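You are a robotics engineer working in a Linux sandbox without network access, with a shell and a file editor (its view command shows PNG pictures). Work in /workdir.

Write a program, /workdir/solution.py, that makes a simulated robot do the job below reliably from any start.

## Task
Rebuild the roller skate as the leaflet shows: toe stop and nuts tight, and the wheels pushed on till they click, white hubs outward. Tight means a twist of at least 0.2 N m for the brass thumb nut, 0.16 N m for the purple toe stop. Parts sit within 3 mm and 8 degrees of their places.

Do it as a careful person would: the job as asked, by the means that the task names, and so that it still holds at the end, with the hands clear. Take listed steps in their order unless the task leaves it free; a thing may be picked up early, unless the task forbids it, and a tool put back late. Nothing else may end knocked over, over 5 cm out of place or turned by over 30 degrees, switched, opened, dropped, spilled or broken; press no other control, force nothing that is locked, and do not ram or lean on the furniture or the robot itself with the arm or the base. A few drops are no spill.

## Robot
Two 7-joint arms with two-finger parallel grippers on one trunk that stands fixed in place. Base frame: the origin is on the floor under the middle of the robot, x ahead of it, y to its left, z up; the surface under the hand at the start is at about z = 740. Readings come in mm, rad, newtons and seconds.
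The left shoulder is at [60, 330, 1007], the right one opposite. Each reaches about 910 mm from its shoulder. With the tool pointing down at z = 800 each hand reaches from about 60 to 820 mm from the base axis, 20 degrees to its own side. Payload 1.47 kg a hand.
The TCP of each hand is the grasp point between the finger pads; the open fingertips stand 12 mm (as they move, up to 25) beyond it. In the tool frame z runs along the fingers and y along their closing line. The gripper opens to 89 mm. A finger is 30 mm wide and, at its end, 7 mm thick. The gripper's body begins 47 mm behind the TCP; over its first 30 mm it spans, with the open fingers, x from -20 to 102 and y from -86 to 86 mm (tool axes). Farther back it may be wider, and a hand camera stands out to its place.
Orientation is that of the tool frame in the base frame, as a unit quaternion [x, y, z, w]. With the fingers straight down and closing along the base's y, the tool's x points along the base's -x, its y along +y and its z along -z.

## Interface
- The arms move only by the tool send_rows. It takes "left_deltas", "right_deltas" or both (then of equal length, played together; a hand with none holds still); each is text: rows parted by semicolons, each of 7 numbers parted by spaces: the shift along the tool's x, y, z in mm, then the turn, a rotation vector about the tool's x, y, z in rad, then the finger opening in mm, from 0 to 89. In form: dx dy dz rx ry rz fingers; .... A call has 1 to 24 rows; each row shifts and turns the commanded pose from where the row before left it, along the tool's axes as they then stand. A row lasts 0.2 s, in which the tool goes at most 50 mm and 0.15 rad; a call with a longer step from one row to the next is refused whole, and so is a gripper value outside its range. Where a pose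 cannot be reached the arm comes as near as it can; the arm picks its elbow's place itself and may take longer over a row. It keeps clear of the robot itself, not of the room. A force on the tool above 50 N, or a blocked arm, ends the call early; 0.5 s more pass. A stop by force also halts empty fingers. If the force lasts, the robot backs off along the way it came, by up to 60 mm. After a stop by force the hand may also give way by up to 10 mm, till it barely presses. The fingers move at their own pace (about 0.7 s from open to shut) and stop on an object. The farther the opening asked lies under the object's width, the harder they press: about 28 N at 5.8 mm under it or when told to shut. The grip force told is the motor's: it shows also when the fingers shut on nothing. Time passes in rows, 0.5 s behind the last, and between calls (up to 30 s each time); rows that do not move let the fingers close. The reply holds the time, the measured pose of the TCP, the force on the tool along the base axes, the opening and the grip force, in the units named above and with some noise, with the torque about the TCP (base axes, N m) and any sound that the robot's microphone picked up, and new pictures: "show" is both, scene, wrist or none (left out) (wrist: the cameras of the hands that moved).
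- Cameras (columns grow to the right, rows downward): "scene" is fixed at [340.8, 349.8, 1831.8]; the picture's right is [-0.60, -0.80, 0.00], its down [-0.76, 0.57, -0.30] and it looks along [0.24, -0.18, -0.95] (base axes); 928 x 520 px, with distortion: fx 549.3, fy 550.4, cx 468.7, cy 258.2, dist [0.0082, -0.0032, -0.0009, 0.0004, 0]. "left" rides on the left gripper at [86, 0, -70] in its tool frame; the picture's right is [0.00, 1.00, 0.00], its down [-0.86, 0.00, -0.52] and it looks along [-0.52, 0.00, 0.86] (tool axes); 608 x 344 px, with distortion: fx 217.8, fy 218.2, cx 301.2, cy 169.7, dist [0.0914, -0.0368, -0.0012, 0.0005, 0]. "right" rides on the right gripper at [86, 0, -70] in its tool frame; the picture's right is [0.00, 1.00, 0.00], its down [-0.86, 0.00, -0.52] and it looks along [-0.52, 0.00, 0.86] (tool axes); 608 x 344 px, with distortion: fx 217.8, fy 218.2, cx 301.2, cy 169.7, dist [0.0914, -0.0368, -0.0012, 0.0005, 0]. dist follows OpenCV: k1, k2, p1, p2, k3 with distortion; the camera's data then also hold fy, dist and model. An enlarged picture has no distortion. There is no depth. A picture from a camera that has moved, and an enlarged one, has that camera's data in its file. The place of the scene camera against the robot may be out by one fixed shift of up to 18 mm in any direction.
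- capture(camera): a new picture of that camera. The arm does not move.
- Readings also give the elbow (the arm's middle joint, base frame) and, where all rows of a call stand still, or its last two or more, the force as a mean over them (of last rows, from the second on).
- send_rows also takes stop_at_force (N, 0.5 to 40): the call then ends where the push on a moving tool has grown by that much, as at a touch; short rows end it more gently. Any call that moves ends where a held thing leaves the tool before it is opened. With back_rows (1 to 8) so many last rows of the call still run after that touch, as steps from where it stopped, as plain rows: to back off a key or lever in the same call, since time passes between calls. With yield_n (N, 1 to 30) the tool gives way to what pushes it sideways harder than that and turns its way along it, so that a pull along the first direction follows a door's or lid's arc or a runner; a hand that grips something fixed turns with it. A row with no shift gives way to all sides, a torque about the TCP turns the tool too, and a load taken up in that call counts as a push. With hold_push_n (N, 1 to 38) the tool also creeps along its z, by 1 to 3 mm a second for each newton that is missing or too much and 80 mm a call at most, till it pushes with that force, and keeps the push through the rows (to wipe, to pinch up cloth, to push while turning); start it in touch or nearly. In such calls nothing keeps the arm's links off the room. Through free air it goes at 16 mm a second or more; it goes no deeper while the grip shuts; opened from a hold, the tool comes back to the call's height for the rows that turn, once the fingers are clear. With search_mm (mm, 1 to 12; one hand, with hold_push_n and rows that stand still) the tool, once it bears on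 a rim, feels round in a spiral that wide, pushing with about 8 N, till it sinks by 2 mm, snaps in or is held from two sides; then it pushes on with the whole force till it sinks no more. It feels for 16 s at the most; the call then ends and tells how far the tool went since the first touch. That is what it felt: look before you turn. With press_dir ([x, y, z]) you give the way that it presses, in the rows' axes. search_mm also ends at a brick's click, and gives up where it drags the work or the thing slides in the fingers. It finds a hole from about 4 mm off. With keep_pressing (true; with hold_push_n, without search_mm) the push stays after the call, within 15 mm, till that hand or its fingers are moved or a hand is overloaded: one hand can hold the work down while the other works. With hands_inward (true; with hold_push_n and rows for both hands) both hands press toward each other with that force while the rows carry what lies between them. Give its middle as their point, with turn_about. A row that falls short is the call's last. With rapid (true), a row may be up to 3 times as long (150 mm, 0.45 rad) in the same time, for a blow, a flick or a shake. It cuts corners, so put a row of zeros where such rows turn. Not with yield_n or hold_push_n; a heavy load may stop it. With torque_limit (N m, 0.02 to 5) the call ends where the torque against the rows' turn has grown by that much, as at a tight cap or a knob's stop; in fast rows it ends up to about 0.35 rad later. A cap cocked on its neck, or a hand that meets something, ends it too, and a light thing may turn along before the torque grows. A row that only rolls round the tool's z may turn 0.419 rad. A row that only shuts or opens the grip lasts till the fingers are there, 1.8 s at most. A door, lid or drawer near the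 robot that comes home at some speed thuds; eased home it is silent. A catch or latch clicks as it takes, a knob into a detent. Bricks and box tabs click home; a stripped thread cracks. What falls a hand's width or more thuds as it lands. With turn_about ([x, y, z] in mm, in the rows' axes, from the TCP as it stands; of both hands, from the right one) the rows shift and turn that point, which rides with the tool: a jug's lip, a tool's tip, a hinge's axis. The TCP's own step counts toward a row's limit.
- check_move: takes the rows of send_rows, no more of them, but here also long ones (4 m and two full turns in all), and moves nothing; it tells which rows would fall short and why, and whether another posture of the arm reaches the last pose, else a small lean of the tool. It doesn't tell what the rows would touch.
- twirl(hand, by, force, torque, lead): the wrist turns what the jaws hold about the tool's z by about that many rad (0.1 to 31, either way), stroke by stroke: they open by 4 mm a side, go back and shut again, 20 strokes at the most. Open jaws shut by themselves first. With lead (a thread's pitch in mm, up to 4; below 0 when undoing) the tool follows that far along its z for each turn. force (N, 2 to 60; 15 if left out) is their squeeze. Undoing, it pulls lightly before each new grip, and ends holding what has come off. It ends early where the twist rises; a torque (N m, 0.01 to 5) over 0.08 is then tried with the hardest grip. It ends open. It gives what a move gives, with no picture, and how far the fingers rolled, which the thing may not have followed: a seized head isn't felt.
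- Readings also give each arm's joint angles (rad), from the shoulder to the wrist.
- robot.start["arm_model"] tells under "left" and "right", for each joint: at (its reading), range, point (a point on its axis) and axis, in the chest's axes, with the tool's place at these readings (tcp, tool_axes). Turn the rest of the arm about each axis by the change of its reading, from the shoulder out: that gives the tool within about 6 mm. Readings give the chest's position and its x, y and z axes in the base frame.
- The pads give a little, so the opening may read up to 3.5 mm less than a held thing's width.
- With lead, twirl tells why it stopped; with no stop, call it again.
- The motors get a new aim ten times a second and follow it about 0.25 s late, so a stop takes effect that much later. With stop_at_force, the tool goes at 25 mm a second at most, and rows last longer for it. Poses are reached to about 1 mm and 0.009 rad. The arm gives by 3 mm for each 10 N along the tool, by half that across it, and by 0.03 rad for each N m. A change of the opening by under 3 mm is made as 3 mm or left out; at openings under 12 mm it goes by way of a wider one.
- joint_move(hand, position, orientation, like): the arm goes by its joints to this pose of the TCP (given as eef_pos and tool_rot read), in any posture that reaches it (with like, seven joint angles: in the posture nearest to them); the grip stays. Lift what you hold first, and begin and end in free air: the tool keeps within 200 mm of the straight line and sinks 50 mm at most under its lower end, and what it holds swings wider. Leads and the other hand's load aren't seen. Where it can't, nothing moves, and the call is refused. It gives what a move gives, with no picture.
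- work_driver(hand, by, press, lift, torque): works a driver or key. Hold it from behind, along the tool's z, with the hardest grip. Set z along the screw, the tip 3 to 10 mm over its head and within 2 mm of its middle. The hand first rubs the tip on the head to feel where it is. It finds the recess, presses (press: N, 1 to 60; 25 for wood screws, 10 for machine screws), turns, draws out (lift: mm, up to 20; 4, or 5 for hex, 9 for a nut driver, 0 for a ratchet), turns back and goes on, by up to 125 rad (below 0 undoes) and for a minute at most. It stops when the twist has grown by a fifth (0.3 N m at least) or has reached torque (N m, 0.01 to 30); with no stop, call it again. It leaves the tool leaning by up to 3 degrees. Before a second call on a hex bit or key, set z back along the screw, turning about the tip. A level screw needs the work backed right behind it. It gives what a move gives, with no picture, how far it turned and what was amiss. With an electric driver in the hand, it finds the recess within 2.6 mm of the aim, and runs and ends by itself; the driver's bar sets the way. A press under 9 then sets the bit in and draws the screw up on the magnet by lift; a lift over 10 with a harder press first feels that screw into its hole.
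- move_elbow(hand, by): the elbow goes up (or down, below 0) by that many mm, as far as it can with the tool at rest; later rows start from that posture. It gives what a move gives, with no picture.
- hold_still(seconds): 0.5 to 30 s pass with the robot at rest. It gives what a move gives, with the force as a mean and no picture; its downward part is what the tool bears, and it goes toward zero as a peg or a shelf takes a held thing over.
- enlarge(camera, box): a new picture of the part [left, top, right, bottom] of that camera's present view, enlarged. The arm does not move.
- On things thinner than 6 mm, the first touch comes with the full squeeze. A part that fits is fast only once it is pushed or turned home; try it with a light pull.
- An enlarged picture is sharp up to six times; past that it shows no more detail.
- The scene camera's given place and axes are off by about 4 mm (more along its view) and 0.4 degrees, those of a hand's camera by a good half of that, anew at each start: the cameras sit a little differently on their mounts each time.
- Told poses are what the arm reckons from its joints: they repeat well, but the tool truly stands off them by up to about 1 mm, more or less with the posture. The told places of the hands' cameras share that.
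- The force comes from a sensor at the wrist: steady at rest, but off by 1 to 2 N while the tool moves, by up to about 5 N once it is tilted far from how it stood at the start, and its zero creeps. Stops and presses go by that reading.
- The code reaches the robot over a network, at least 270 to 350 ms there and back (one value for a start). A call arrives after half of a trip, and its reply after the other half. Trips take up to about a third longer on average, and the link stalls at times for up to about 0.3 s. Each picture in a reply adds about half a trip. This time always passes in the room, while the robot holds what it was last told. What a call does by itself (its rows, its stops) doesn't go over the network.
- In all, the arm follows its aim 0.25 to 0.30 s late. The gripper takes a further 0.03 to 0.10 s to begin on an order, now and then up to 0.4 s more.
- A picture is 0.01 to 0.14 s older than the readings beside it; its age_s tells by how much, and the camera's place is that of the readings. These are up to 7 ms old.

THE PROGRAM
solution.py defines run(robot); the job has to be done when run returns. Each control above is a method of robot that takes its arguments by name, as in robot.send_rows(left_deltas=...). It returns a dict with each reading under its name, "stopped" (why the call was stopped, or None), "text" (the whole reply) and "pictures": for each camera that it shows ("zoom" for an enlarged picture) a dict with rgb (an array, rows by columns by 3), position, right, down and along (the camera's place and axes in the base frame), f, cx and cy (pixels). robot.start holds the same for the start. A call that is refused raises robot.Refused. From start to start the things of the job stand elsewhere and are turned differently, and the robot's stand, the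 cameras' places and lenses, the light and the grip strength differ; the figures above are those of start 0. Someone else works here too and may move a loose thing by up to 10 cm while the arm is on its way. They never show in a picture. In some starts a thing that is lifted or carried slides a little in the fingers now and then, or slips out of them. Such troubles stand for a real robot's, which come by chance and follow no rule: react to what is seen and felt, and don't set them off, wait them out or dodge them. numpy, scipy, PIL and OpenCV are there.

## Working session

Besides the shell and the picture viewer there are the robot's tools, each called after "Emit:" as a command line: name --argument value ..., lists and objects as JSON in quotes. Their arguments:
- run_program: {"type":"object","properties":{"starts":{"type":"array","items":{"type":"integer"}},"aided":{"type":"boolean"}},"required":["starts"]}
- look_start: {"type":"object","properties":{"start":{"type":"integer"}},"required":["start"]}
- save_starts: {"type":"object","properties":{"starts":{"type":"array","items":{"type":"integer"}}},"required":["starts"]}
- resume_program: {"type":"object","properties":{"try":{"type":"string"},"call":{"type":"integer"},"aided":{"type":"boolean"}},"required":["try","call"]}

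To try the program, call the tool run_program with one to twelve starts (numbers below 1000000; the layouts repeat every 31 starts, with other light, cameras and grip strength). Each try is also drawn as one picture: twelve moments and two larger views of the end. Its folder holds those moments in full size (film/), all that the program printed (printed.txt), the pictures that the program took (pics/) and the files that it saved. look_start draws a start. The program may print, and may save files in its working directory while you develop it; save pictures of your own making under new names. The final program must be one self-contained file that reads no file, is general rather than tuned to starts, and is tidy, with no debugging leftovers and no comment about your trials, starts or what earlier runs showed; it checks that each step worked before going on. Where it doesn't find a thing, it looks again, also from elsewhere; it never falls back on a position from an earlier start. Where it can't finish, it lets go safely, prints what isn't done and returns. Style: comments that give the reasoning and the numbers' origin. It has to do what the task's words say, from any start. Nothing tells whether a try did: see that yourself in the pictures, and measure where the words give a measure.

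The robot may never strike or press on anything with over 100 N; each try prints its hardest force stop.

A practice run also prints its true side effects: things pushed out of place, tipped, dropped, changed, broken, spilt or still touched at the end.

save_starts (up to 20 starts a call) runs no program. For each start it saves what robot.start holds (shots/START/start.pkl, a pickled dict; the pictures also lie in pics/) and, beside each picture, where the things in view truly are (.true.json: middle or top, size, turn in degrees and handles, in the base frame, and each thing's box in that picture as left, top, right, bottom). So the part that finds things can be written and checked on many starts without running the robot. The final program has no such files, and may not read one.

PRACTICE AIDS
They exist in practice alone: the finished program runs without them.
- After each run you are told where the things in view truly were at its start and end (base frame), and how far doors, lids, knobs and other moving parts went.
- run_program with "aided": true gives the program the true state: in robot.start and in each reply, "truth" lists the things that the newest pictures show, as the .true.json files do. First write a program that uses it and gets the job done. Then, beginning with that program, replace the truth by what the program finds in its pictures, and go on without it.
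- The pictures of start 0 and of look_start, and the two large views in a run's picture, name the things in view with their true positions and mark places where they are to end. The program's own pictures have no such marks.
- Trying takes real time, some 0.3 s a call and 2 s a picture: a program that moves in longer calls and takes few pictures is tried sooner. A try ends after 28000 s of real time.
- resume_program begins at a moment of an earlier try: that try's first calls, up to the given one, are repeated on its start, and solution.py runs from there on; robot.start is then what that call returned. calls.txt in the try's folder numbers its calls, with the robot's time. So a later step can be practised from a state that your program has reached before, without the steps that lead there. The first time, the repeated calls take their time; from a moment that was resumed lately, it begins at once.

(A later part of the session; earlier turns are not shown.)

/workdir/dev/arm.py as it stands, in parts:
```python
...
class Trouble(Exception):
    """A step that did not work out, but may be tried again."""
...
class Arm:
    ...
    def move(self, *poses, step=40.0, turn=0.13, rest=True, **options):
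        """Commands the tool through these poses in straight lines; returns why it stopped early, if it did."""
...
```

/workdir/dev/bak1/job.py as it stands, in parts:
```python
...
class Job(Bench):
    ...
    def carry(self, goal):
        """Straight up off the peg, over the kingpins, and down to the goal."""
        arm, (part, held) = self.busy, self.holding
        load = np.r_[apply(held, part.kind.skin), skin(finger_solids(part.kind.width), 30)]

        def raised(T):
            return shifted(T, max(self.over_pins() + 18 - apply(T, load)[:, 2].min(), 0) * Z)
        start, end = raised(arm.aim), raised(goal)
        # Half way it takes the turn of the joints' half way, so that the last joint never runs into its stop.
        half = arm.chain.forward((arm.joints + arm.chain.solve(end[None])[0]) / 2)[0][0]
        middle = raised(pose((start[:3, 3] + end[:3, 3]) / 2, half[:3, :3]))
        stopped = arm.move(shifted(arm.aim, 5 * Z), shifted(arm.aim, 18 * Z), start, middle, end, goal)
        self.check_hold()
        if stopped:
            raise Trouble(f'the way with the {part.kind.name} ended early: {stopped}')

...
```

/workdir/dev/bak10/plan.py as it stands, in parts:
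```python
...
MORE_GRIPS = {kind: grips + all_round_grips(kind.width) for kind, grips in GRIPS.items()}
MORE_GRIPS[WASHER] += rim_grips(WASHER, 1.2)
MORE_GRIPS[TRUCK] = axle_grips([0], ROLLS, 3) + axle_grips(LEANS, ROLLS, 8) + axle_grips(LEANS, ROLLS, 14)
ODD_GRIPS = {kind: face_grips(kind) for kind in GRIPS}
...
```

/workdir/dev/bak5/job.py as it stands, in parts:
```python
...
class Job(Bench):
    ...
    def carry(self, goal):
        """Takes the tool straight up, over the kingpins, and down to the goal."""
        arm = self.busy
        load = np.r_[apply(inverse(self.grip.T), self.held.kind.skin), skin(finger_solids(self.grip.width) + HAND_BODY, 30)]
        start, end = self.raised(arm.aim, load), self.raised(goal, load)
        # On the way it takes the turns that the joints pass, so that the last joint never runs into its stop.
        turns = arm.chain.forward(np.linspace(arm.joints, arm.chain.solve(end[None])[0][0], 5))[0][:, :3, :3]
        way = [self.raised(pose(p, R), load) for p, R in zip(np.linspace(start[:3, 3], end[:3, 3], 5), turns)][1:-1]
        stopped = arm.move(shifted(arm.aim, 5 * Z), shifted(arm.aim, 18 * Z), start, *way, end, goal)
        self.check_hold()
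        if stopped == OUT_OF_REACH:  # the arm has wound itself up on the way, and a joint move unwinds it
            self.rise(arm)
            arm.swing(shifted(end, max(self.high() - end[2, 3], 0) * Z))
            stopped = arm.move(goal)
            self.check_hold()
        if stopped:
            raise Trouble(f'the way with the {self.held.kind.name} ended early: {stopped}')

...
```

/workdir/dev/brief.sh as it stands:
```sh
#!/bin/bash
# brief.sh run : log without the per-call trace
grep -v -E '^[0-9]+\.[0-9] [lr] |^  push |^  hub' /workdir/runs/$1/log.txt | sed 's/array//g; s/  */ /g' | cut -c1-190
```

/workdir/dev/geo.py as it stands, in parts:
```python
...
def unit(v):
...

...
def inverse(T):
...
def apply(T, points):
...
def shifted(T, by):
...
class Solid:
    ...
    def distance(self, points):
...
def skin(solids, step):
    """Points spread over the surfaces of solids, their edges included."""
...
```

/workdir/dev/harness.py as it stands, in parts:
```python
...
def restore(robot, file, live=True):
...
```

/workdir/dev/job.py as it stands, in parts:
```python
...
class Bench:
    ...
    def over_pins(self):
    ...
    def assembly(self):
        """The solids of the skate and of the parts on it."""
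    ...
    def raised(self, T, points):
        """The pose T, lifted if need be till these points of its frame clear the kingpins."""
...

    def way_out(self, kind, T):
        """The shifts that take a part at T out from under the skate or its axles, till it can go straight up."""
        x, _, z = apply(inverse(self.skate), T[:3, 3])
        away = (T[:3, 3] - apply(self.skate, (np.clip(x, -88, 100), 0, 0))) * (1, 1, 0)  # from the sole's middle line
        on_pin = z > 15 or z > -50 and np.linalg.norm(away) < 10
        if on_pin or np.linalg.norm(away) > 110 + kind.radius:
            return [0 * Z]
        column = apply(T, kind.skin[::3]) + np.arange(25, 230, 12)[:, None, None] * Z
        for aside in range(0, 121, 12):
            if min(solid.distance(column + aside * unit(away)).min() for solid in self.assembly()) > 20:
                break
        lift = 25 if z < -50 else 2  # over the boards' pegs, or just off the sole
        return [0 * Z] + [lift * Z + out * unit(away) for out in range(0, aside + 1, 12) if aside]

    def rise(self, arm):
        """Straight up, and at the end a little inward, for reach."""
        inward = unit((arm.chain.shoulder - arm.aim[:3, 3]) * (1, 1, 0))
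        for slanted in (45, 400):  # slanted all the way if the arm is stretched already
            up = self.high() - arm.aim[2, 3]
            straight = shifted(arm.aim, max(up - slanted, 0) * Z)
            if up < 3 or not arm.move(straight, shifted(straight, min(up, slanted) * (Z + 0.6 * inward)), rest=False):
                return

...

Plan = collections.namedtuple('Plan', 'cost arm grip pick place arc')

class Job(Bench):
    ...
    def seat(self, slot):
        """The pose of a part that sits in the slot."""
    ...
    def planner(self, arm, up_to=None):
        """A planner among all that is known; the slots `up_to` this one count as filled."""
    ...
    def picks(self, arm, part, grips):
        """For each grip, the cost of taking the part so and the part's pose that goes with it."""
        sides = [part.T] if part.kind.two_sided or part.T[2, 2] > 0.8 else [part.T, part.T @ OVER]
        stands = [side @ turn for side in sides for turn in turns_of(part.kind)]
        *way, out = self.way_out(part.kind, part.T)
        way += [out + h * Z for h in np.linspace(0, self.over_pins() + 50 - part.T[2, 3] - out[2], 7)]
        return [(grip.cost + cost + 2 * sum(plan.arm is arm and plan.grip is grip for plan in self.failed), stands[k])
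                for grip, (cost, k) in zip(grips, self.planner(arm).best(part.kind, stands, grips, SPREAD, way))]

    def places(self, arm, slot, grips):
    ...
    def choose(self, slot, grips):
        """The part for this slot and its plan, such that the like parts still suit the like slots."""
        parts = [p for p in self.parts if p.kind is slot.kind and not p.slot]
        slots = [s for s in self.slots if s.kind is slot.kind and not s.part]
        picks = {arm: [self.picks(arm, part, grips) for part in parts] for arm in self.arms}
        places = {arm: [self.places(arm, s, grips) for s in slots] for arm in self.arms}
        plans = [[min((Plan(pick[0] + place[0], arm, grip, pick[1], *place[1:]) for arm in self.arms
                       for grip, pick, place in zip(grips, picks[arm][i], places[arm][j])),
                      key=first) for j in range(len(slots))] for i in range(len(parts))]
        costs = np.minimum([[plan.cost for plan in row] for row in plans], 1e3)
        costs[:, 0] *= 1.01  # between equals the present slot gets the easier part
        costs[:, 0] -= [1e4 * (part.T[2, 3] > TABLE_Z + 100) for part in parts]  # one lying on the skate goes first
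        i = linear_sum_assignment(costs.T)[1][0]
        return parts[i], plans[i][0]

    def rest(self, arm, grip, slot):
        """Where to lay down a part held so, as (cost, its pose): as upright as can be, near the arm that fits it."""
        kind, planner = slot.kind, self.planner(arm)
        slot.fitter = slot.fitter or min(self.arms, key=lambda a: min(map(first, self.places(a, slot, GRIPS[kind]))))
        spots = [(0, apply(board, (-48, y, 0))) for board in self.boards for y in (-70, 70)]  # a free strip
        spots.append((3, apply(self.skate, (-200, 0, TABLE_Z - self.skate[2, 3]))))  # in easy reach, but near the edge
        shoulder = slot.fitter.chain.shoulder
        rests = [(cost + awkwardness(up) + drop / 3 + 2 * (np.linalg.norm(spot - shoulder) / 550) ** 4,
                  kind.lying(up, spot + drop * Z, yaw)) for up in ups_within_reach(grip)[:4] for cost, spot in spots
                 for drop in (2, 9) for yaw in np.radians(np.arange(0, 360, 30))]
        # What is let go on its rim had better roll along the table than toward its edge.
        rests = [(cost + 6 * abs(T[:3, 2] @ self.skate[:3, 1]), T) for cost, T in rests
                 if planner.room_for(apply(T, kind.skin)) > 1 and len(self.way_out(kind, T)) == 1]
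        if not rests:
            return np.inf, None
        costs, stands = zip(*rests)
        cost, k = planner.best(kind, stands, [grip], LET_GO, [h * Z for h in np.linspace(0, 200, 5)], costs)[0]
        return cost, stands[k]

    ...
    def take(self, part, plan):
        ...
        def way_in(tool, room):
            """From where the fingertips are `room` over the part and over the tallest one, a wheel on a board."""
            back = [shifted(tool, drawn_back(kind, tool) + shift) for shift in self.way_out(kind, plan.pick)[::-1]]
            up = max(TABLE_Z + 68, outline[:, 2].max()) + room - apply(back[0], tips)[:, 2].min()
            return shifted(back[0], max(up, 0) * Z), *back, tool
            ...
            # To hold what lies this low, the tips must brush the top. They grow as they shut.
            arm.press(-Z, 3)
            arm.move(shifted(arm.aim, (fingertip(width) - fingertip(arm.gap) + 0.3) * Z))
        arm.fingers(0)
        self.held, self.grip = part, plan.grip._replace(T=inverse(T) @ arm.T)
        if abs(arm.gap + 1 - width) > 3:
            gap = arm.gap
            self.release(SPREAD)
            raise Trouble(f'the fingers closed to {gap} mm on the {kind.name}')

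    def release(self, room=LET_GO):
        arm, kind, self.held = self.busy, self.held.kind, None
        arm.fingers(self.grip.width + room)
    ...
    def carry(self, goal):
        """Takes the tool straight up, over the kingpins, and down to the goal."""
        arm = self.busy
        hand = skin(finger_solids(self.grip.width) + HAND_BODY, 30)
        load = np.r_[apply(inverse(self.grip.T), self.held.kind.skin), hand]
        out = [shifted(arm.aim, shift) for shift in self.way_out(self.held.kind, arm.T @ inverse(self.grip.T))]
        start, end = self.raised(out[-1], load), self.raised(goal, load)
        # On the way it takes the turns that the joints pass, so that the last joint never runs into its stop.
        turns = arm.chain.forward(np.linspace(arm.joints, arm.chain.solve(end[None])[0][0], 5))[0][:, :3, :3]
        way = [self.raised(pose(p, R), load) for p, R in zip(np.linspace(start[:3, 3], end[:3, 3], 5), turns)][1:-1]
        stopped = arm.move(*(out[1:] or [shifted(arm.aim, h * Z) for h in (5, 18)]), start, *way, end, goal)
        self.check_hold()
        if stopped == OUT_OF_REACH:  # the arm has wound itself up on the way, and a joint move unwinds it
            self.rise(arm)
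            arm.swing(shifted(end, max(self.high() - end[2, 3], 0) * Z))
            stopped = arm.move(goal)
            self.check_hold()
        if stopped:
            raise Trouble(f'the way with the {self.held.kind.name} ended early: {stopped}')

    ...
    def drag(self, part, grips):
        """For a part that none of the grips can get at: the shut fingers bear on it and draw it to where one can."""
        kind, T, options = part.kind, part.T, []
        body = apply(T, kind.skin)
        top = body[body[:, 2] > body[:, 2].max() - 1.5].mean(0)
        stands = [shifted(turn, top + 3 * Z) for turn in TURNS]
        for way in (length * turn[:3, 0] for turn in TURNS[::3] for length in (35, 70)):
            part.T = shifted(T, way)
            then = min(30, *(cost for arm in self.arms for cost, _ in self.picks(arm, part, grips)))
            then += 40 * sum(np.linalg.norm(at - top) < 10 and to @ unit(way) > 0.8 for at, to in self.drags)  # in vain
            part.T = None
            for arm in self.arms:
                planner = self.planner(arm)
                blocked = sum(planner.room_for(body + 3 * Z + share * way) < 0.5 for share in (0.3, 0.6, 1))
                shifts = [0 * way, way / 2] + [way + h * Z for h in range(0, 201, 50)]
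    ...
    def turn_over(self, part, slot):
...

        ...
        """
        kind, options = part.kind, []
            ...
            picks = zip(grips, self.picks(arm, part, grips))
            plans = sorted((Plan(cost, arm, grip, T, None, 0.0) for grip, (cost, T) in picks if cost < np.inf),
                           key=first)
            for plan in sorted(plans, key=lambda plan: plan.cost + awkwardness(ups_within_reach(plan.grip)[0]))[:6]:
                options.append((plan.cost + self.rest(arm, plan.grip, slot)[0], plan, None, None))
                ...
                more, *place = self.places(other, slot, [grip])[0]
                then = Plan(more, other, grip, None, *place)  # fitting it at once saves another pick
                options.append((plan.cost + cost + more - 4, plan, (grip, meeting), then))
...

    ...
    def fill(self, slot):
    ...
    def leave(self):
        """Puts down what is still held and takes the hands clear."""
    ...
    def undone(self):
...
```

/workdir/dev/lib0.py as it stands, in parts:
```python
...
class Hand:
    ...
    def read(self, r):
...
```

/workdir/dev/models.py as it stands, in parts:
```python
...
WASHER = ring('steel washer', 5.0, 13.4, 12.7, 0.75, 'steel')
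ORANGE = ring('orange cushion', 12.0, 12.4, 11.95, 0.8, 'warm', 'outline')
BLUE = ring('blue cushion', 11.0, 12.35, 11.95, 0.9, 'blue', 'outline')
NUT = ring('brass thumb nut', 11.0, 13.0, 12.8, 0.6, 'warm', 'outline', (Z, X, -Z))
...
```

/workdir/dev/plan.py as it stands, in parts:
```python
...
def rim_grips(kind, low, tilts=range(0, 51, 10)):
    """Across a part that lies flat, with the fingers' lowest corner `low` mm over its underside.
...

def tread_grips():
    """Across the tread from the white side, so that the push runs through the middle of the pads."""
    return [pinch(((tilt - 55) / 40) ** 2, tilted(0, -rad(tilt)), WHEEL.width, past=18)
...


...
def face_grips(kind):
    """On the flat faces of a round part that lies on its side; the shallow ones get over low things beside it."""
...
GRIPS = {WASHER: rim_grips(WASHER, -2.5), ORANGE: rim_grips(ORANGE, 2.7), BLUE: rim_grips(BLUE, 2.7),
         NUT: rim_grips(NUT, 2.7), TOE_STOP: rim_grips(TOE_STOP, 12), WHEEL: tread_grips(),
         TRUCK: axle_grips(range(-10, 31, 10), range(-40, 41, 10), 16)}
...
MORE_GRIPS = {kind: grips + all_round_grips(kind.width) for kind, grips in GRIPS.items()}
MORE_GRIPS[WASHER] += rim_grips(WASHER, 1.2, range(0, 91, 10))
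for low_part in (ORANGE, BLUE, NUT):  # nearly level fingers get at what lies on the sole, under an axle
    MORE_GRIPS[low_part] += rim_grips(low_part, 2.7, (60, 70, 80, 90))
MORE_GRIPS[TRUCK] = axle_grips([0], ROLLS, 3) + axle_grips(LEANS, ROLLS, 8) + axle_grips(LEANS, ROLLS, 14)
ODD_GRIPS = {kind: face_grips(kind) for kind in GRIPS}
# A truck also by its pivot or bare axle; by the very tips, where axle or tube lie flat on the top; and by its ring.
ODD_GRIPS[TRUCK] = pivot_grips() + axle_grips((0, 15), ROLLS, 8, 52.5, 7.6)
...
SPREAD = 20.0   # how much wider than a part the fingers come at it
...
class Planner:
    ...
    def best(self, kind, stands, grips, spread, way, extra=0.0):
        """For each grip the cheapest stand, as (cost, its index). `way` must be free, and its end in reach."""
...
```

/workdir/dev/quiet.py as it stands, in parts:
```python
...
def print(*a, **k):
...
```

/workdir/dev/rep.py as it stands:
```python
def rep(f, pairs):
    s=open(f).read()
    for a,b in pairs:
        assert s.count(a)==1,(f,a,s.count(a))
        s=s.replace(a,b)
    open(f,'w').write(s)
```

```bash
cd /workdir/dev; grep -n 'way_out\|Plan(\|picks(' job.py; cat > /tmp/p.py <<'EOF'
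from rep import rep
import re
s = open('job.py').read()
a, b = s.index('    def way_out(self'), s.index('    def rise(self')
s = s[:a] + '''    def ways_out(self, kind, T):
        """Lists of shifts that take a part at T to where it can go straight up, from under the skate or an axle."""
        x, _, z = apply(inverse(self.skate), T[:3, 3])
        away = (T[:3, 3] - apply(self.skate, (np.clip(x, -88, 100), 0, 0))) * (1, 1, 0)  # from the sole's middle line
        on_skate, off = z > -50, np.linalg.norm(away)
        if z > 15 or off > 110 + kind.radius or on_skate and off < 10:  # on top of things, far off, or on a pin
            return [[0 * Z]]
        column = apply(T, kind.skin[::3]) + np.arange(25, 230, 12)[:, None, None] * Z
        steps = np.outer(range(0, 121, 12), unit(away))
        rooms = [min(solid.distance(column + step).min() for solid in self.assembly()) for step in steps]
        ends = {np.argmax(np.r_[rooms[:-1], np.inf] > need) for need in ((-1, 20, 40) if on_skate else (20,))}
        lift = (1 if on_skate else 25) * Z  # just off the sole, or over the boards' pegs
        return [[0 * Z, *(lift + steps[:end + 1])] if end else [0 * Z] for end in sorted(ends)]

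''' + s[b:]
open('job.py', 'w').write(s)
rep('job.py', [
("'cost arm grip pick place arc')", "'cost arm grip pick way place arc')"),
('''        """For each grip, the cost of taking the part so and the part's pose that goes with it."""
''', '''        """For each grip, the cost of taking the part so, and the part's pose and way out that go with it."""
'''),
('''        *way, out = self.way_out(part.kind, part.T)
        way += [out + h * Z for h in np.linspace(0, self.over_pins() + 50 - part.T[2, 3] - out[2], 7)]
        return [(grip.cost + cost + 2 * sum(plan.arm is arm and plan.grip is grip for plan in self.failed), stands[k])
                for grip, (cost, k) in zip(grips, self.planner(arm).best(part.kind, stands, grips, SPREAD, way))]
''', '''        own = [grip.cost + 2 * sum(plan.arm is arm and plan.grip is grip for plan in self.failed) for grip in grips]
        options = []
        for way in self.ways_out(part.kind, part.T):
            up = [way[-1] + h * Z for h in np.linspace(0, self.over_pins() + 50 - part.T[2, 3] - way[-1][2], 7)]
            found = self.planner(arm).best(part.kind, stands, grips, SPREAD, way[:-1] + up)
            options.append([(cost + more, stands[k], way) for cost, (more, k) in zip(own, found)])
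        return [min(ways, key=first) for ways in zip(*options)]
'''),
("Plan(pick[0] + place[0], arm, grip, pick[1], *place[1:])", "Plan(pick[0] + place[0], arm, grip, *pick[1:], *place[1:])"),
("len(self.way_out(kind, T)) == 1]", "len(self.ways_out(kind, T)[0]) == 1]"),
("for shift in self.way_out(kind, plan.pick)[::-1]]", "for shift in plan.way[::-1]]"),
('''            raise Trouble(f'the fingers closed to {gap} mm on the {kind.name}')
''', '''            raise Trouble(f'the fingers closed to {gap} mm on the {kind.name}')
        if len(plan.way) > 1:
            arm.move(*[shifted(arm.aim, shift) for shift in plan.way[1:]], step=13)
'''),
('''        out = [shifted(arm.aim, shift) for shift in self.way_out(self.held.kind, arm.T @ inverse(self.grip.T))]
        start, end = self.raised(out[-1], load), self.raised(goal, load)
''', '''        start, end = self.raised(arm.aim, load), self.raised(goal, load)
'''),
("arm.move(*(out[1:] or [shifted(arm.aim, h * Z) for h in (5, 18)]), start,", "arm.move(shifted(arm.aim, 5 * Z), shifted(arm.aim, 18 * Z), start,"),
("for cost, _ in self.picks(arm, part, grips)))", "for cost, *_ in self.picks(arm, part, grips)))"),
('''            plans = sorted((Plan(cost, arm, grip, T, None, 0.0) for grip, (cost, T) in picks if cost < np.inf),
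                           key=first)
''', '''            plans = sorted((Plan(cost, arm, grip, *how, None, 0.0) for grip, (cost, *how) in picks if cost < np.inf),
                           key=first)
'''),
("Plan(more, other, grip, None, *place)", "Plan(more, other, grip, None, None, *place)"),
])
rep('plan.py', [
('''MORE_GRIPS[WASHER] += rim_grips(WASHER, 1.2, range(0, 91, 10))
for low_part in (ORANGE, BLUE, NUT):  # nearly level fingers get at what lies on the sole, under an axle
    MORE_GRIPS[low_part] += rim_grips(low_part, 2.7, (60, 70, 80, 90))
''', '''MORE_GRIPS[WASHER] += rim_grips(WASHER, 1.2)
'''),
('''ODD_GRIPS = {kind: face_grips(kind) for kind in GRIPS}
''', '''ODD_GRIPS = {kind: face_grips(kind) + side_grips(kind) * (kind.height < 15) for kind in GRIPS}
'''),
('''def tread_grips():
''', '''def side_grips(kind):
    """Level fingers just fit between sole and axle; on a part that leans off the plate they reach lower."""
    return [grip for low in (2.4, 0.4, -1.6) for grip in rim_grips(kind, low, (60, 70, 75, 80, 85, 90))]


def tread_grips():
'''),
])
EOF
PYTHONPATH=. python3 /tmp/p.py; (timeout 570 python3 t57.py 060_start111 'front brass' 14 > /tmp/o1.txt 2>&1 &  timeout 570 python3 t57.py 060_start111 'rear brass' 14 > /tmp/o2.txt 2>&1; wait); cat /tmp/o1.txt /tmp/o2.txt | cut -c1-150
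```

```text
44:    def way_out(self, kind, T):
298:    def picks(self, arm, part, grips):
302:        *way, out = self.way_out(part.kind, part.T)
324:        picks = {arm: [self.picks(arm, part, grips) for part in parts] for arm in self.arms}
326:        plans = [[min((Plan(pick[0] + place[0], arm, grip, pick[1], *place[1:]) for arm in self.arms
347:                 if planner.room_for(apply(T, kind.skin)) > 1 and len(self.way_out(kind, T)) == 1]
389:            back = [shifted(tool, drawn_back(kind, tool) + shift) for shift in self.way_out(kind, plan.pick)[::-1]]
444:        out = [shifted(arm.aim, shift) for shift in self.way_out(self.held.kind, arm.T @ inverse(self.grip.T))]
501:            then = min(30, *(cost for arm in self.arms for cost, _ in self.picks(arm, part, grips)))
533:            picks = zip(grips, self.picks(arm, part, grips))
534:            plans = sorted((Plan(cost, arm, grip, T, None, 0.0) for grip, (cost, T) in picks if cost < np.inf),
542:                then = Plan(more, other, grip, None, *place)  # fitting it at once saves another pick
== turn over brass thumb nut: left cost 16.87 w 26.0 z [-0.17 -0.97 -0.17]  
front brass thumb nut -32 38 take 8.0
== turn over brass thumb nut: left cost 16.78 w 26.0 z [-0.17 -0.97 -0.17]  
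front brass thumb nut -32 38 take 7.9
front brass thumb nut -15 -6 direct 4.6
== turn over brass thumb nut: right cost 18.68 w 26.0 z [-0.    0.98 -0.17]  
front brass thumb nut -31 -40 take 7.1
front brass thumb nut -64 24 direct 7.3
== turn over brass thumb nut: right cost 17.43 w 26.0 z [-0.    1.    0.03]  
front brass thumb nut -65 -20 take 6.0
front brass thumb nut -3 40 direct 6.4
== turn over brass thumb nut: left cost 15.94 w 26.0 z [-0.17 -0.97 -0.17]  
front brass thumb nut -36 39 take 7.0
== turn over brass thumb nut: right cost 17.51 w 26.0 z [-0.    1.   -0.02]  
front brass thumb nut -46 -32 take 5.9
== turn over brass thumb nut: left cost 15.14 w 26.0 z [ 0.   -1.    0.06]  
front brass thumb nut -75 23 take 6.2
front brass thumb nut 19 35 direct 7.0
== turn over brass thumb nut: right cost 19.65 w 26.0 z [ 0.17  0.97 -0.17]  
front brass thumb nut -91 -37 take 8.1
== turn over brass thumb nut: left cost 14.74 w 26.0 z [ 0. -1. -0.]  
front brass thumb nut -39 30 take 5.8
== turn over brass thumb nut: right cost 17.07 w 26.0 z [0.17 0.99 0.02]  
front brass thumb nut -62 -20 take 5.6
== front brass thumb nut {'take': 10, 'direct': 4} 308
== turn over brass thumb nut: left cost 20.47 w 26.0 z [ 0.17 -0.98 -0.09]  
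rear brass thumb nut 52 38 take 6.7
== turn over brass thumb nut: left cost 20.46 w 26.0 z [ 0.17 -0.98 -0.09]  
rear brass thumb nut 52 38 take 6.7
== turn over brass thumb nut: right cost 23.57 w 26.0 z [ 0.17  0.98 -0.09]  
rear brass thumb nut 53 -40 take 7.4
rear brass thumb nut 20 24 direct 6.4
== turn over brass thumb nut: right cost 9.36 w 26.0 z [ 0.41  0.69 -0.59]  
rear brass thumb nut 19 -20 take 2.6
== turn over brass thumb nut: left cost 18.03 w 26.0 z [ 0.17 -0.97 -0.17]  
rear brass thumb nut 81 40 take 9.1
== turn over brass thumb nut: left cost 16.12 w 26.0 z [ 0.17 -0.97 -0.17]  
rear brass thumb nut 48 39 take 7.2
== turn over brass thumb nut: right cost 17.42 w 26.0 z [ 0.17  0.98 -0.11]  
rear brass thumb nut 38 -32 take 5.9
rear brass thumb nut 9 23 direct 8.6
== turn: drag brass thumb nut left 4.8 [821.66 143.56 909.65] [-35.    60.62   0.  ] [ 0.44 -0.5  -0.74]
rear brass thumb nut 103 35 drag 0
rear brass thumb nut -7 -37 direct 13.6
== turn over brass thumb nut: left cost 14.75 w 26.0 z [ 0.17 -0.98 -0.09]  
rear brass thumb nut 45 30 take 5.9
== turn over brass thumb nut: right cost 17.13 w 26.0 z [0.17 0.99 0.02]  
rear brass thumb nut 22 -20 take 5.7
rear brass thumb nut 14 1 direct 6.1
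== rear brass thumb nut {'take': 9, 'direct': 4, 'drag': 1} 310
```

```bash
cd /workdir/dev; grep -E ' 127[45]\.' ../runs/060_start111/calls.txt; cat mk.sh; cat > e24.py <<'EOF'
def run(robot):
    job = restore(robot, '/workdir/runs/060_start111/ck597.pkl')
    for a in job.arms: a.aim = a.T
    slot = next(s for s in job.slots if not s.part)
    part = [p for p in job.parts if p.kind is NUT and not p.slot][0]
    part.T, part.last, job.busy = None, job.seat(slot), job.arms[1]
    try:
        job.fill(slot)
    except (Defeat, robot.Refused) as why:
        print('DEFEAT', why)
    finally:
        job.leave()
    print(job.undone())
EOF
./mk.sh e24 ""
```

```text
608 1274.4 s send_rows
609 1275.9 s send_rows
#!/bin/bash
# mk.sh main [resume-file]
cd /workdir/dev
{ cat geo.py models.py arm.py plan.py job.py $EXTRA dbg.py quiet.py stub.py harness.py $1.py; echo "RESUME = '$2'"; echo "COUNT = ${3:-99}"; } > ../solution.py
python3 -m py_compile ../solution.py
```

Emit:
resume_program --try "060_start111" --call 608

```text
start 111: the program ran to its end; ended at 1907 s after 381 calls; force stops 0; side effects: none; picture: runs/061_start111/film.png
truly, at the start (base frame, mm): steel washer middle [692.0, 283.0, 760.0], turned -81.0 degrees; orange cushion middle [683.0, 337.0, 756.0], turned -81.0 degrees; blue cushion middle [674.0, 392.0, 755.0], turned -81.0 degrees; steel washer middle [666.0, 446.0, 760.0], turned -81.0 degrees; skate truck middle [561.0, 443.0, 773.0], turned 9.0 degrees; steel washer middle [716.0, -122.0, 760.0], turned -93.0 degrees; orange cushion middle [713.0, -177.0, 756.0], turned -93.0 degrees; blue cushion middle [711.0, -232.0, 755.0], turned -93.0 degrees; steel washer middle [708.0, -286.0, 760.0], turned -93.0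 degrees; skate truck middle [604.0, -295.0, 773.0], turned -3.0 degrees; pink wheel middle [588.0, 264.0, 780.0], turned -58.0 degrees; pink wheel middle [578.0, 331.0, 780.0], turned -59.0 degrees; brass thumb nut middle [657.0, 503.0, 755.0], turned -81.0 degrees; pink wheel middle [611.0, -114.0, 780.0], turned -115.0 degrees; pink wheel middle [608.0, -182.0, 780.0], turned -115.0 degrees; brass thumb nut middle [705.0, -344.0, 755.0], turned -93.0 degrees
truly, at the end (base frame, mm): steel washer middle [761.0, 110.0, 912.0], turned -57.0 degrees; orange cushion middle [760.0, 110.0, 921.0], turned -53.0 degrees; blue cushion middle [761.0, 110.0, 938.0], turned -22.0 degrees; steel washer middle [759.0, 110.0, 946.0], turned -1.0 degrees; skate truck middle [773.0, 110.0, 926.0], turned 0.0 degrees; steel washer middle [677.0, 110.0, 944.0], turned -54.0 degrees; orange cushion middle [676.0, 109.0, 916.0], turned -20.0 degrees; blue cushion middle [677.0, 110.0, 936.0], turned -107.0 degrees; steel washer middle [708.0, -286.0, 761.0], turned -74.0 degrees; skate truck middle [664.0, 110.0, 924.0], turned -180.0 degrees; pink wheel middle [588.0, 264.0, 780.0], turned 9.0 degrees; pink wheel middle [577.0, 331.0, 780.0], turned 9.0 degrees; brass thumb nut middle [607.0, 400.0, 755.0], turned -88.0 degrees; pink wheel middle [611.0, -114.0, 780.0], turned -123.0 degrees; pink wheel middle [608.0, -182.0, 780.0], turned -95.0 degrees; brass thumb nut middle [676.0, 110.0, 952.0], turned -145.0 degrees
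front brass thumb nut: the brass thumb nut slipped out of the fingers; trying again
front brass thumb nut: the brass thumb nut slipped out of the fingers; trying again
front brass thumb nut: the brass thumb nut slipped out of the fingers; trying again
front brass thumb nut: the brass thumb nut slipped out of the fingers; trying again
```

```bash
cd /workdir/dev; ./brief.sh 061_start111 | grep -v -E '^ step|^ stroke' | head -70; cat ../runs/061_start111/printed.txt | tail -5; head -3 ../runs/061_start111/calls.txt; diff <(head -608 ../runs/060_start111/calls.txt) <(head -608 ../runs/061_start111/calls.txt) | head
```

```text
 wide brass thumb nut [718.44 108.3 902.93] [[676.0, 108.0, 955.0], [638.0, 108.0, 906.0], [718.0, 108.0, 906.0], [798.0, 108.0, 906.0]]
 stray 0.61 [677.1 108.32 963.31] [-0.06 0.02 1. ]
 two looks 0.55 [676.62 108.22 962.1 ] [-0. 0. 1.] leaning 0.61 [677.03 108.17 963.13] [-0.06 -0.01 1. ]
 air 216.9
 room -2.2 True
== front brass thumb nut: left cost 4.38 from [677.03 108.17 963.13] z [ 0.48 0.23 -0.84] -> [ 0.25 0.43 -0.87] arc 140
 pick brass thumb nut 0.59 (([677.52, 108.68, 962.83]), ([ 0.49, 0.52, -0.31]), ([0., 0., 0.]))
front brass thumb nut: the brass thumb nut slipped out of the fingers; trying again
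 wide brass thumb nut [718.44 108.3 902.93] [[676.0, 108.0, 955.0], [638.0, 108.0, 906.0], [718.0, 108.0, 906.0], [798.0, 108.0, 906.0]]
 stray 0.62 [677.2 108.28 963.57] [-0.06 -0.01 1. ]
 two looks 0.57 [676.62 108.19 962.1 ] [-0. 0. 1.] leaning 0.62 [677.16 108.26 963.47] [-0.06 -0. 1. ]
 air 216.5
 room -2.5 True
== front brass thumb nut: left cost 4.38 from [676.62 108.19 962.1 ] z [ 0.33 -0.12 -0.94] -> [ 0.17 0.3 -0.94] arc 160
 pick brass thumb nut 0.55 (([676.01, 108.74, 961.59]), ([-0.61, 0.55, -0.51]), ([ 0., -0., 0.]))
front brass thumb nut: the brass thumb nut slipped out of the fingers; trying again
 wide brass thumb nut [718.44 108.3 902.93] [[676.0, 108.0, 955.0], [638.0, 108.0, 906.0], [718.0, 108.0, 906.0], [798.0, 108.0, 906.0]]
 stray 0.61 [677.04 108.34 963.76] [-0.06 -0. 1. ]
 two looks 0.56 [676.5 108.28 962.37] [-0. 0. 1.] leaning 0.61 [677.02 108.33 963.75] [-0.06 -0. 1. ]
 air 216.8
 room -2.4 True
== front brass thumb nut: left cost 5.05 from [676.5 108.28 962.37] z [ 0.56 0.32 -0.76] -> [ 0.56 0.32 -0.77] arc 130
 pick brass thumb nut 0.53 (([677.6 , 109.03, 964.95]), ([1.1 , 0.76, 2.58]), ([-0., -0., -0.]))
front brass thumb nut: the brass thumb nut slipped out of the fingers; trying again
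 wide brass thumb nut [718.44 108.3 902.93] [[676.0, 108.0, 955.0], [638.0, 108.0, 906.0], [718.0, 108.0, 906.0], [798.0, 108.0, 906.0]]
 stray 0.61 [677.31 108.34 963.89] [-0.07 -0. 1. ]
 two looks 0.55 [676.85 108.32 962.82] [-0.01 0. 1. ] leaning 0.61 [677.33 108.35 963.96] [-0.07 -0.01 1. ]
 air 217.6
 room -2.2 True
== front brass thumb nut: right cost 6.17 from [677.33 108.35 963.96] z [ 0.68 0.12 -0.72] -> [ 0.11 0.63 -0.77] arc 90
 pick brass thumb nut 0.59 (([675.88, 109.82, 964.76]), ([-1.44, 1.47, 0.81]), ([-0., 0., -0.]))
front brass thumb nut: the brass thumb nut slipped out of the fingers; trying again
 wide brass thumb nut [718.44 108.3 902.93] [[676.0, 108.0, 955.0], [638.0, 108.0, 906.0], [718.0, 108.0, 906.0], [798.0, 108.0, 906.0]]
 stray 0.61 [677.16 108.31 963.64] [-0.06 0.02 1. ]
 two looks 0.54 [676.77 108.24 962.85] [-0. 0. 1.] leaning 0.6 [677.11 108.28 963.48] [-0.06 -0. 1. ]
 air 217.2
 room -2.1 True
== front brass thumb nut: left cost 6.28 from [677.11 108.28 963.48] z [ 0.21 -0.08 -0.97] -> [ 0.09 0.15 -0.98] arc 160
 pick brass thumb nut 0.52 (([677.14, 108.19, 963.93]), ([ 0.03, -0.09, 0.45]), ([-0., 0., -0.]))
 held 0.45 [ 1.99 0.86 -0.91] [ 0.03 -0.24 0. ] slid 0.74 [-0.14 0.93 -3.7 ] [-1.04 0.56 0.11]
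 host 0.48 [ 0.99 1.55 -1.67] pin 0.53 [-0.05 -0.05 -0. ]
 felt 9.25 [-0.22 1.57 9.19]
 top 1.11
 top -0.09
 top 1.13
 tightened 0.099 drift -0.006 8
 tightened 0.166 drift -0.008 8
 tightened 0.207 drift -0.013 8
 tightened 0.19 drift 0.004 8
 tightened 0.248 drift 0.001 8
 tightened 0.186 drift -0.002 8
 tightened 0.18 drift 0.003 8
 tightened 0.231 drift -0.014 8
 seated 0.57 [ 0.09 -2.21 -0.92] [-0.53 -1.78 0. ]
['rear left wheel not fitted', 'rear right wheel not fitted', 'front right wheel not fitted', 'front left wheel not fitted']
front brass thumb nut: the brass thumb nut slipped out of the fingers; trying again
front brass thumb nut: the brass thumb nut slipped out of the fingers; trying again
front brass thumb nut: the brass thumb nut slipped out of the fingers; trying again
front brass thumb nut: the brass thumb nut slipped out of the fingers; trying again
1 3.9 s joint_move
2 7.8 s joint_move
3 8.2 s capture
257,265c257,265
< 257 440.9 s joint_move
< 258 443.2 s send_rows
< 259 443.8 s enlarge
< 260 447.7 s send_rows
< 261 449.3 s send_rows
< 262 453.7 s send_rows
< 263 454.0 s enlarge
< 264 457.3 s send_rows
< 265 462.7 s send_rows
```

View /workdir/runs/061_start111/film.png

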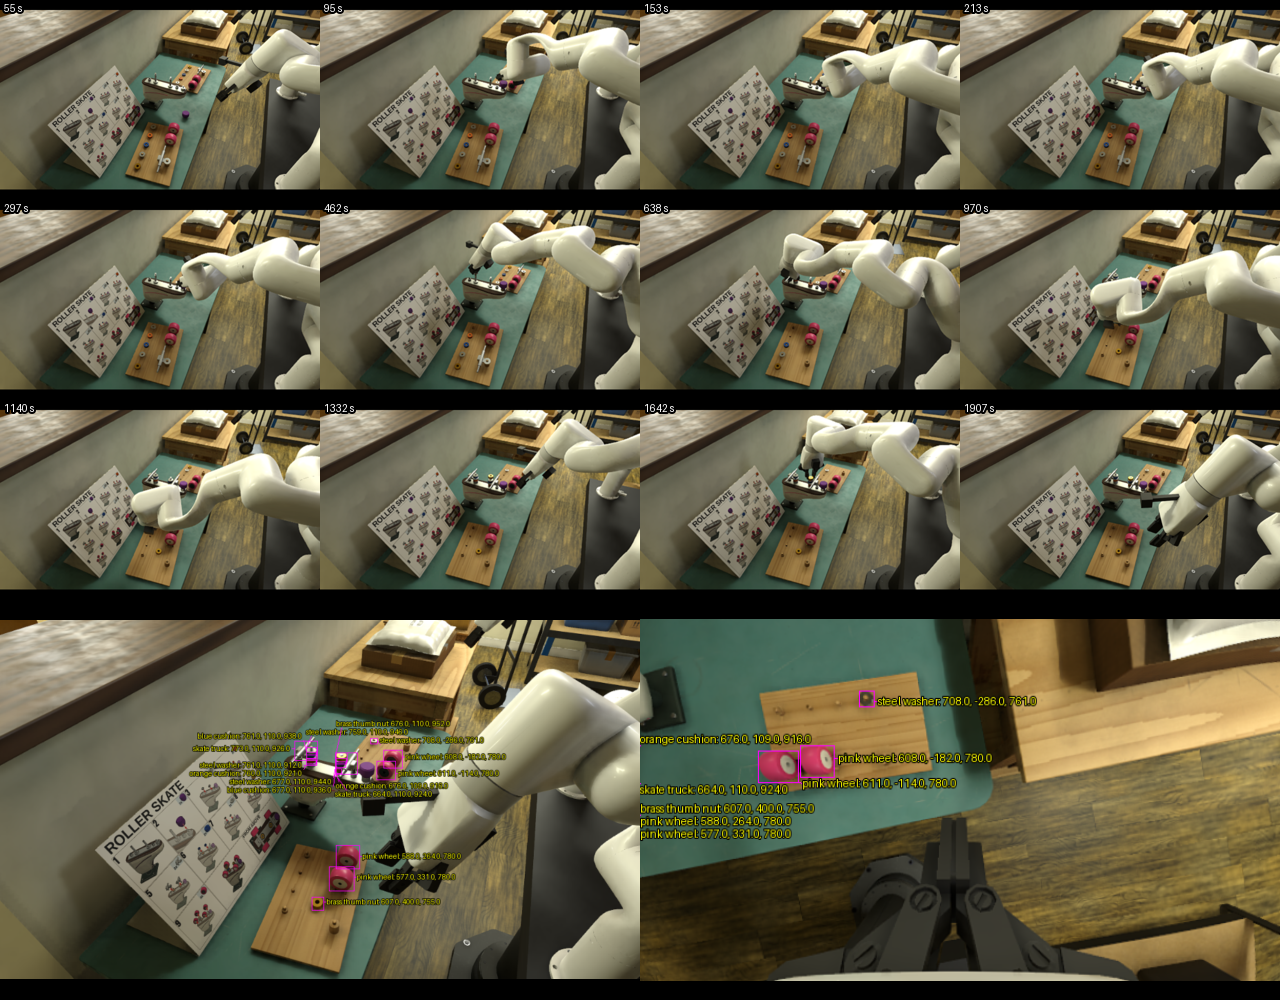

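```bash
cd /workdir/dev; ls; wc -l head.py geo.py models.py arm.py plan.py job.py run.py; cat final.sh mk.sh; cat e24.py main.py
```

```text
arm.py
bak1
bak10
bak2
bak3
bak4
bak5
bak6
bak7
bak8
bak9
brief.sh
cal.py
dbg.py
e1.py
e10.py
e11.py
e12.py
e13.py
e14.py
e15.py
e16.py
e17.py
e18.py
e19.py
e2.py
e20.py
e21.py
e22.py
e23.py
e24.py
e3.py
e4.py
e5.py
e6.py
e7.py
e8.py
e9.py
ex.py
final.sh
final_v1.py
geo.py
harness.py
head.py
job.py
job_old.py
lib0.py
main.py
meas.py
mk.sh
models.py
off.py
plan.py
quiet.py
rep.py
run.py
sheet.py
stub.py
t1.py
t11.py
t12.py
t13.py
t14.py
t15.py
t16.py
t17.py
t18.py
t19.py
t2.py
t20.py
t21.py
t22.py
t23.py
t24.py
t25.py
t26.py
t27.py
t28.py
t29.py
t3.py
t30.py
t31.py
t32.py
t33.py
t34.py
t35.py
t36.py
t37.py
t38.py
t39.py
t4.py
t40.py
t41.py
t42.py
t43.py
t44.py
t45.py
t46.py
t47.py
t48.py
t49.py
t5.py
t50.py
t51.py
t52.py
t53.py
t54.py
t55.py
t56.py
t57.py
t58.py
t6.py
t7.py
t8.py
t9.py
tri.py
     8 head.py
   379 geo.py
   259 models.py
   182 arm.py
   257 plan.py
   854 job.py
    14 run.py
  1953 total
#!/bin/bash
# final.sh [out] : the tidy build
cd /workdir/dev
cat head.py geo.py models.py arm.py plan.py job.py run.py | grep -v '#D$' > ${1:-../solution.py}
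python3 -m py_compile ${1:-../solution.py}
#!/bin/bash
# mk.sh main [resume-file]
cd /workdir/dev
{ cat geo.py models.py arm.py plan.py job.py $EXTRA dbg.py quiet.py stub.py harness.py $1.py; echo "RESUME = '$2'"; echo "COUNT = ${3:-99}"; } > ../solution.py
python3 -m py_compile ../solution.py
def run(robot):
    job = restore(robot, '/workdir/runs/060_start111/ck597.pkl')
    for a in job.arms: a.aim = a.T
    slot = next(s for s in job.slots if not s.part)
    part = [p for p in job.parts if p.kind is NUT and not p.slot][0]
    part.T, part.last, job.busy = None, job.seat(slot), job.arms[1]
    try:
        job.fill(slot)
    except (Defeat, robot.Refused) as why:
        print('DEFEAT', why)
    finally:
        job.leave()
    print(job.undone())

def run(robot):
    RESUME = find_checkpoint(robot)
    job = restore(robot, RESUME) if RESUME else Job(Counting(robot, robot.start, 0))
    try:
        if not RESUME:
            job.survey()
        for slot in job.slots:
            if not slot.part:
                checkpoint(job)
                job.fill(slot)
        checkpoint(job)
        job.inspect()
    except (Defeat, robot.Refused) as why:
        print('DEFEAT', why)
    finally:
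        job.leave()
    print(f'Not done: {"; ".join(job.undone())}.' if job.undone() else 'Done: the skate is rebuilt.')
```

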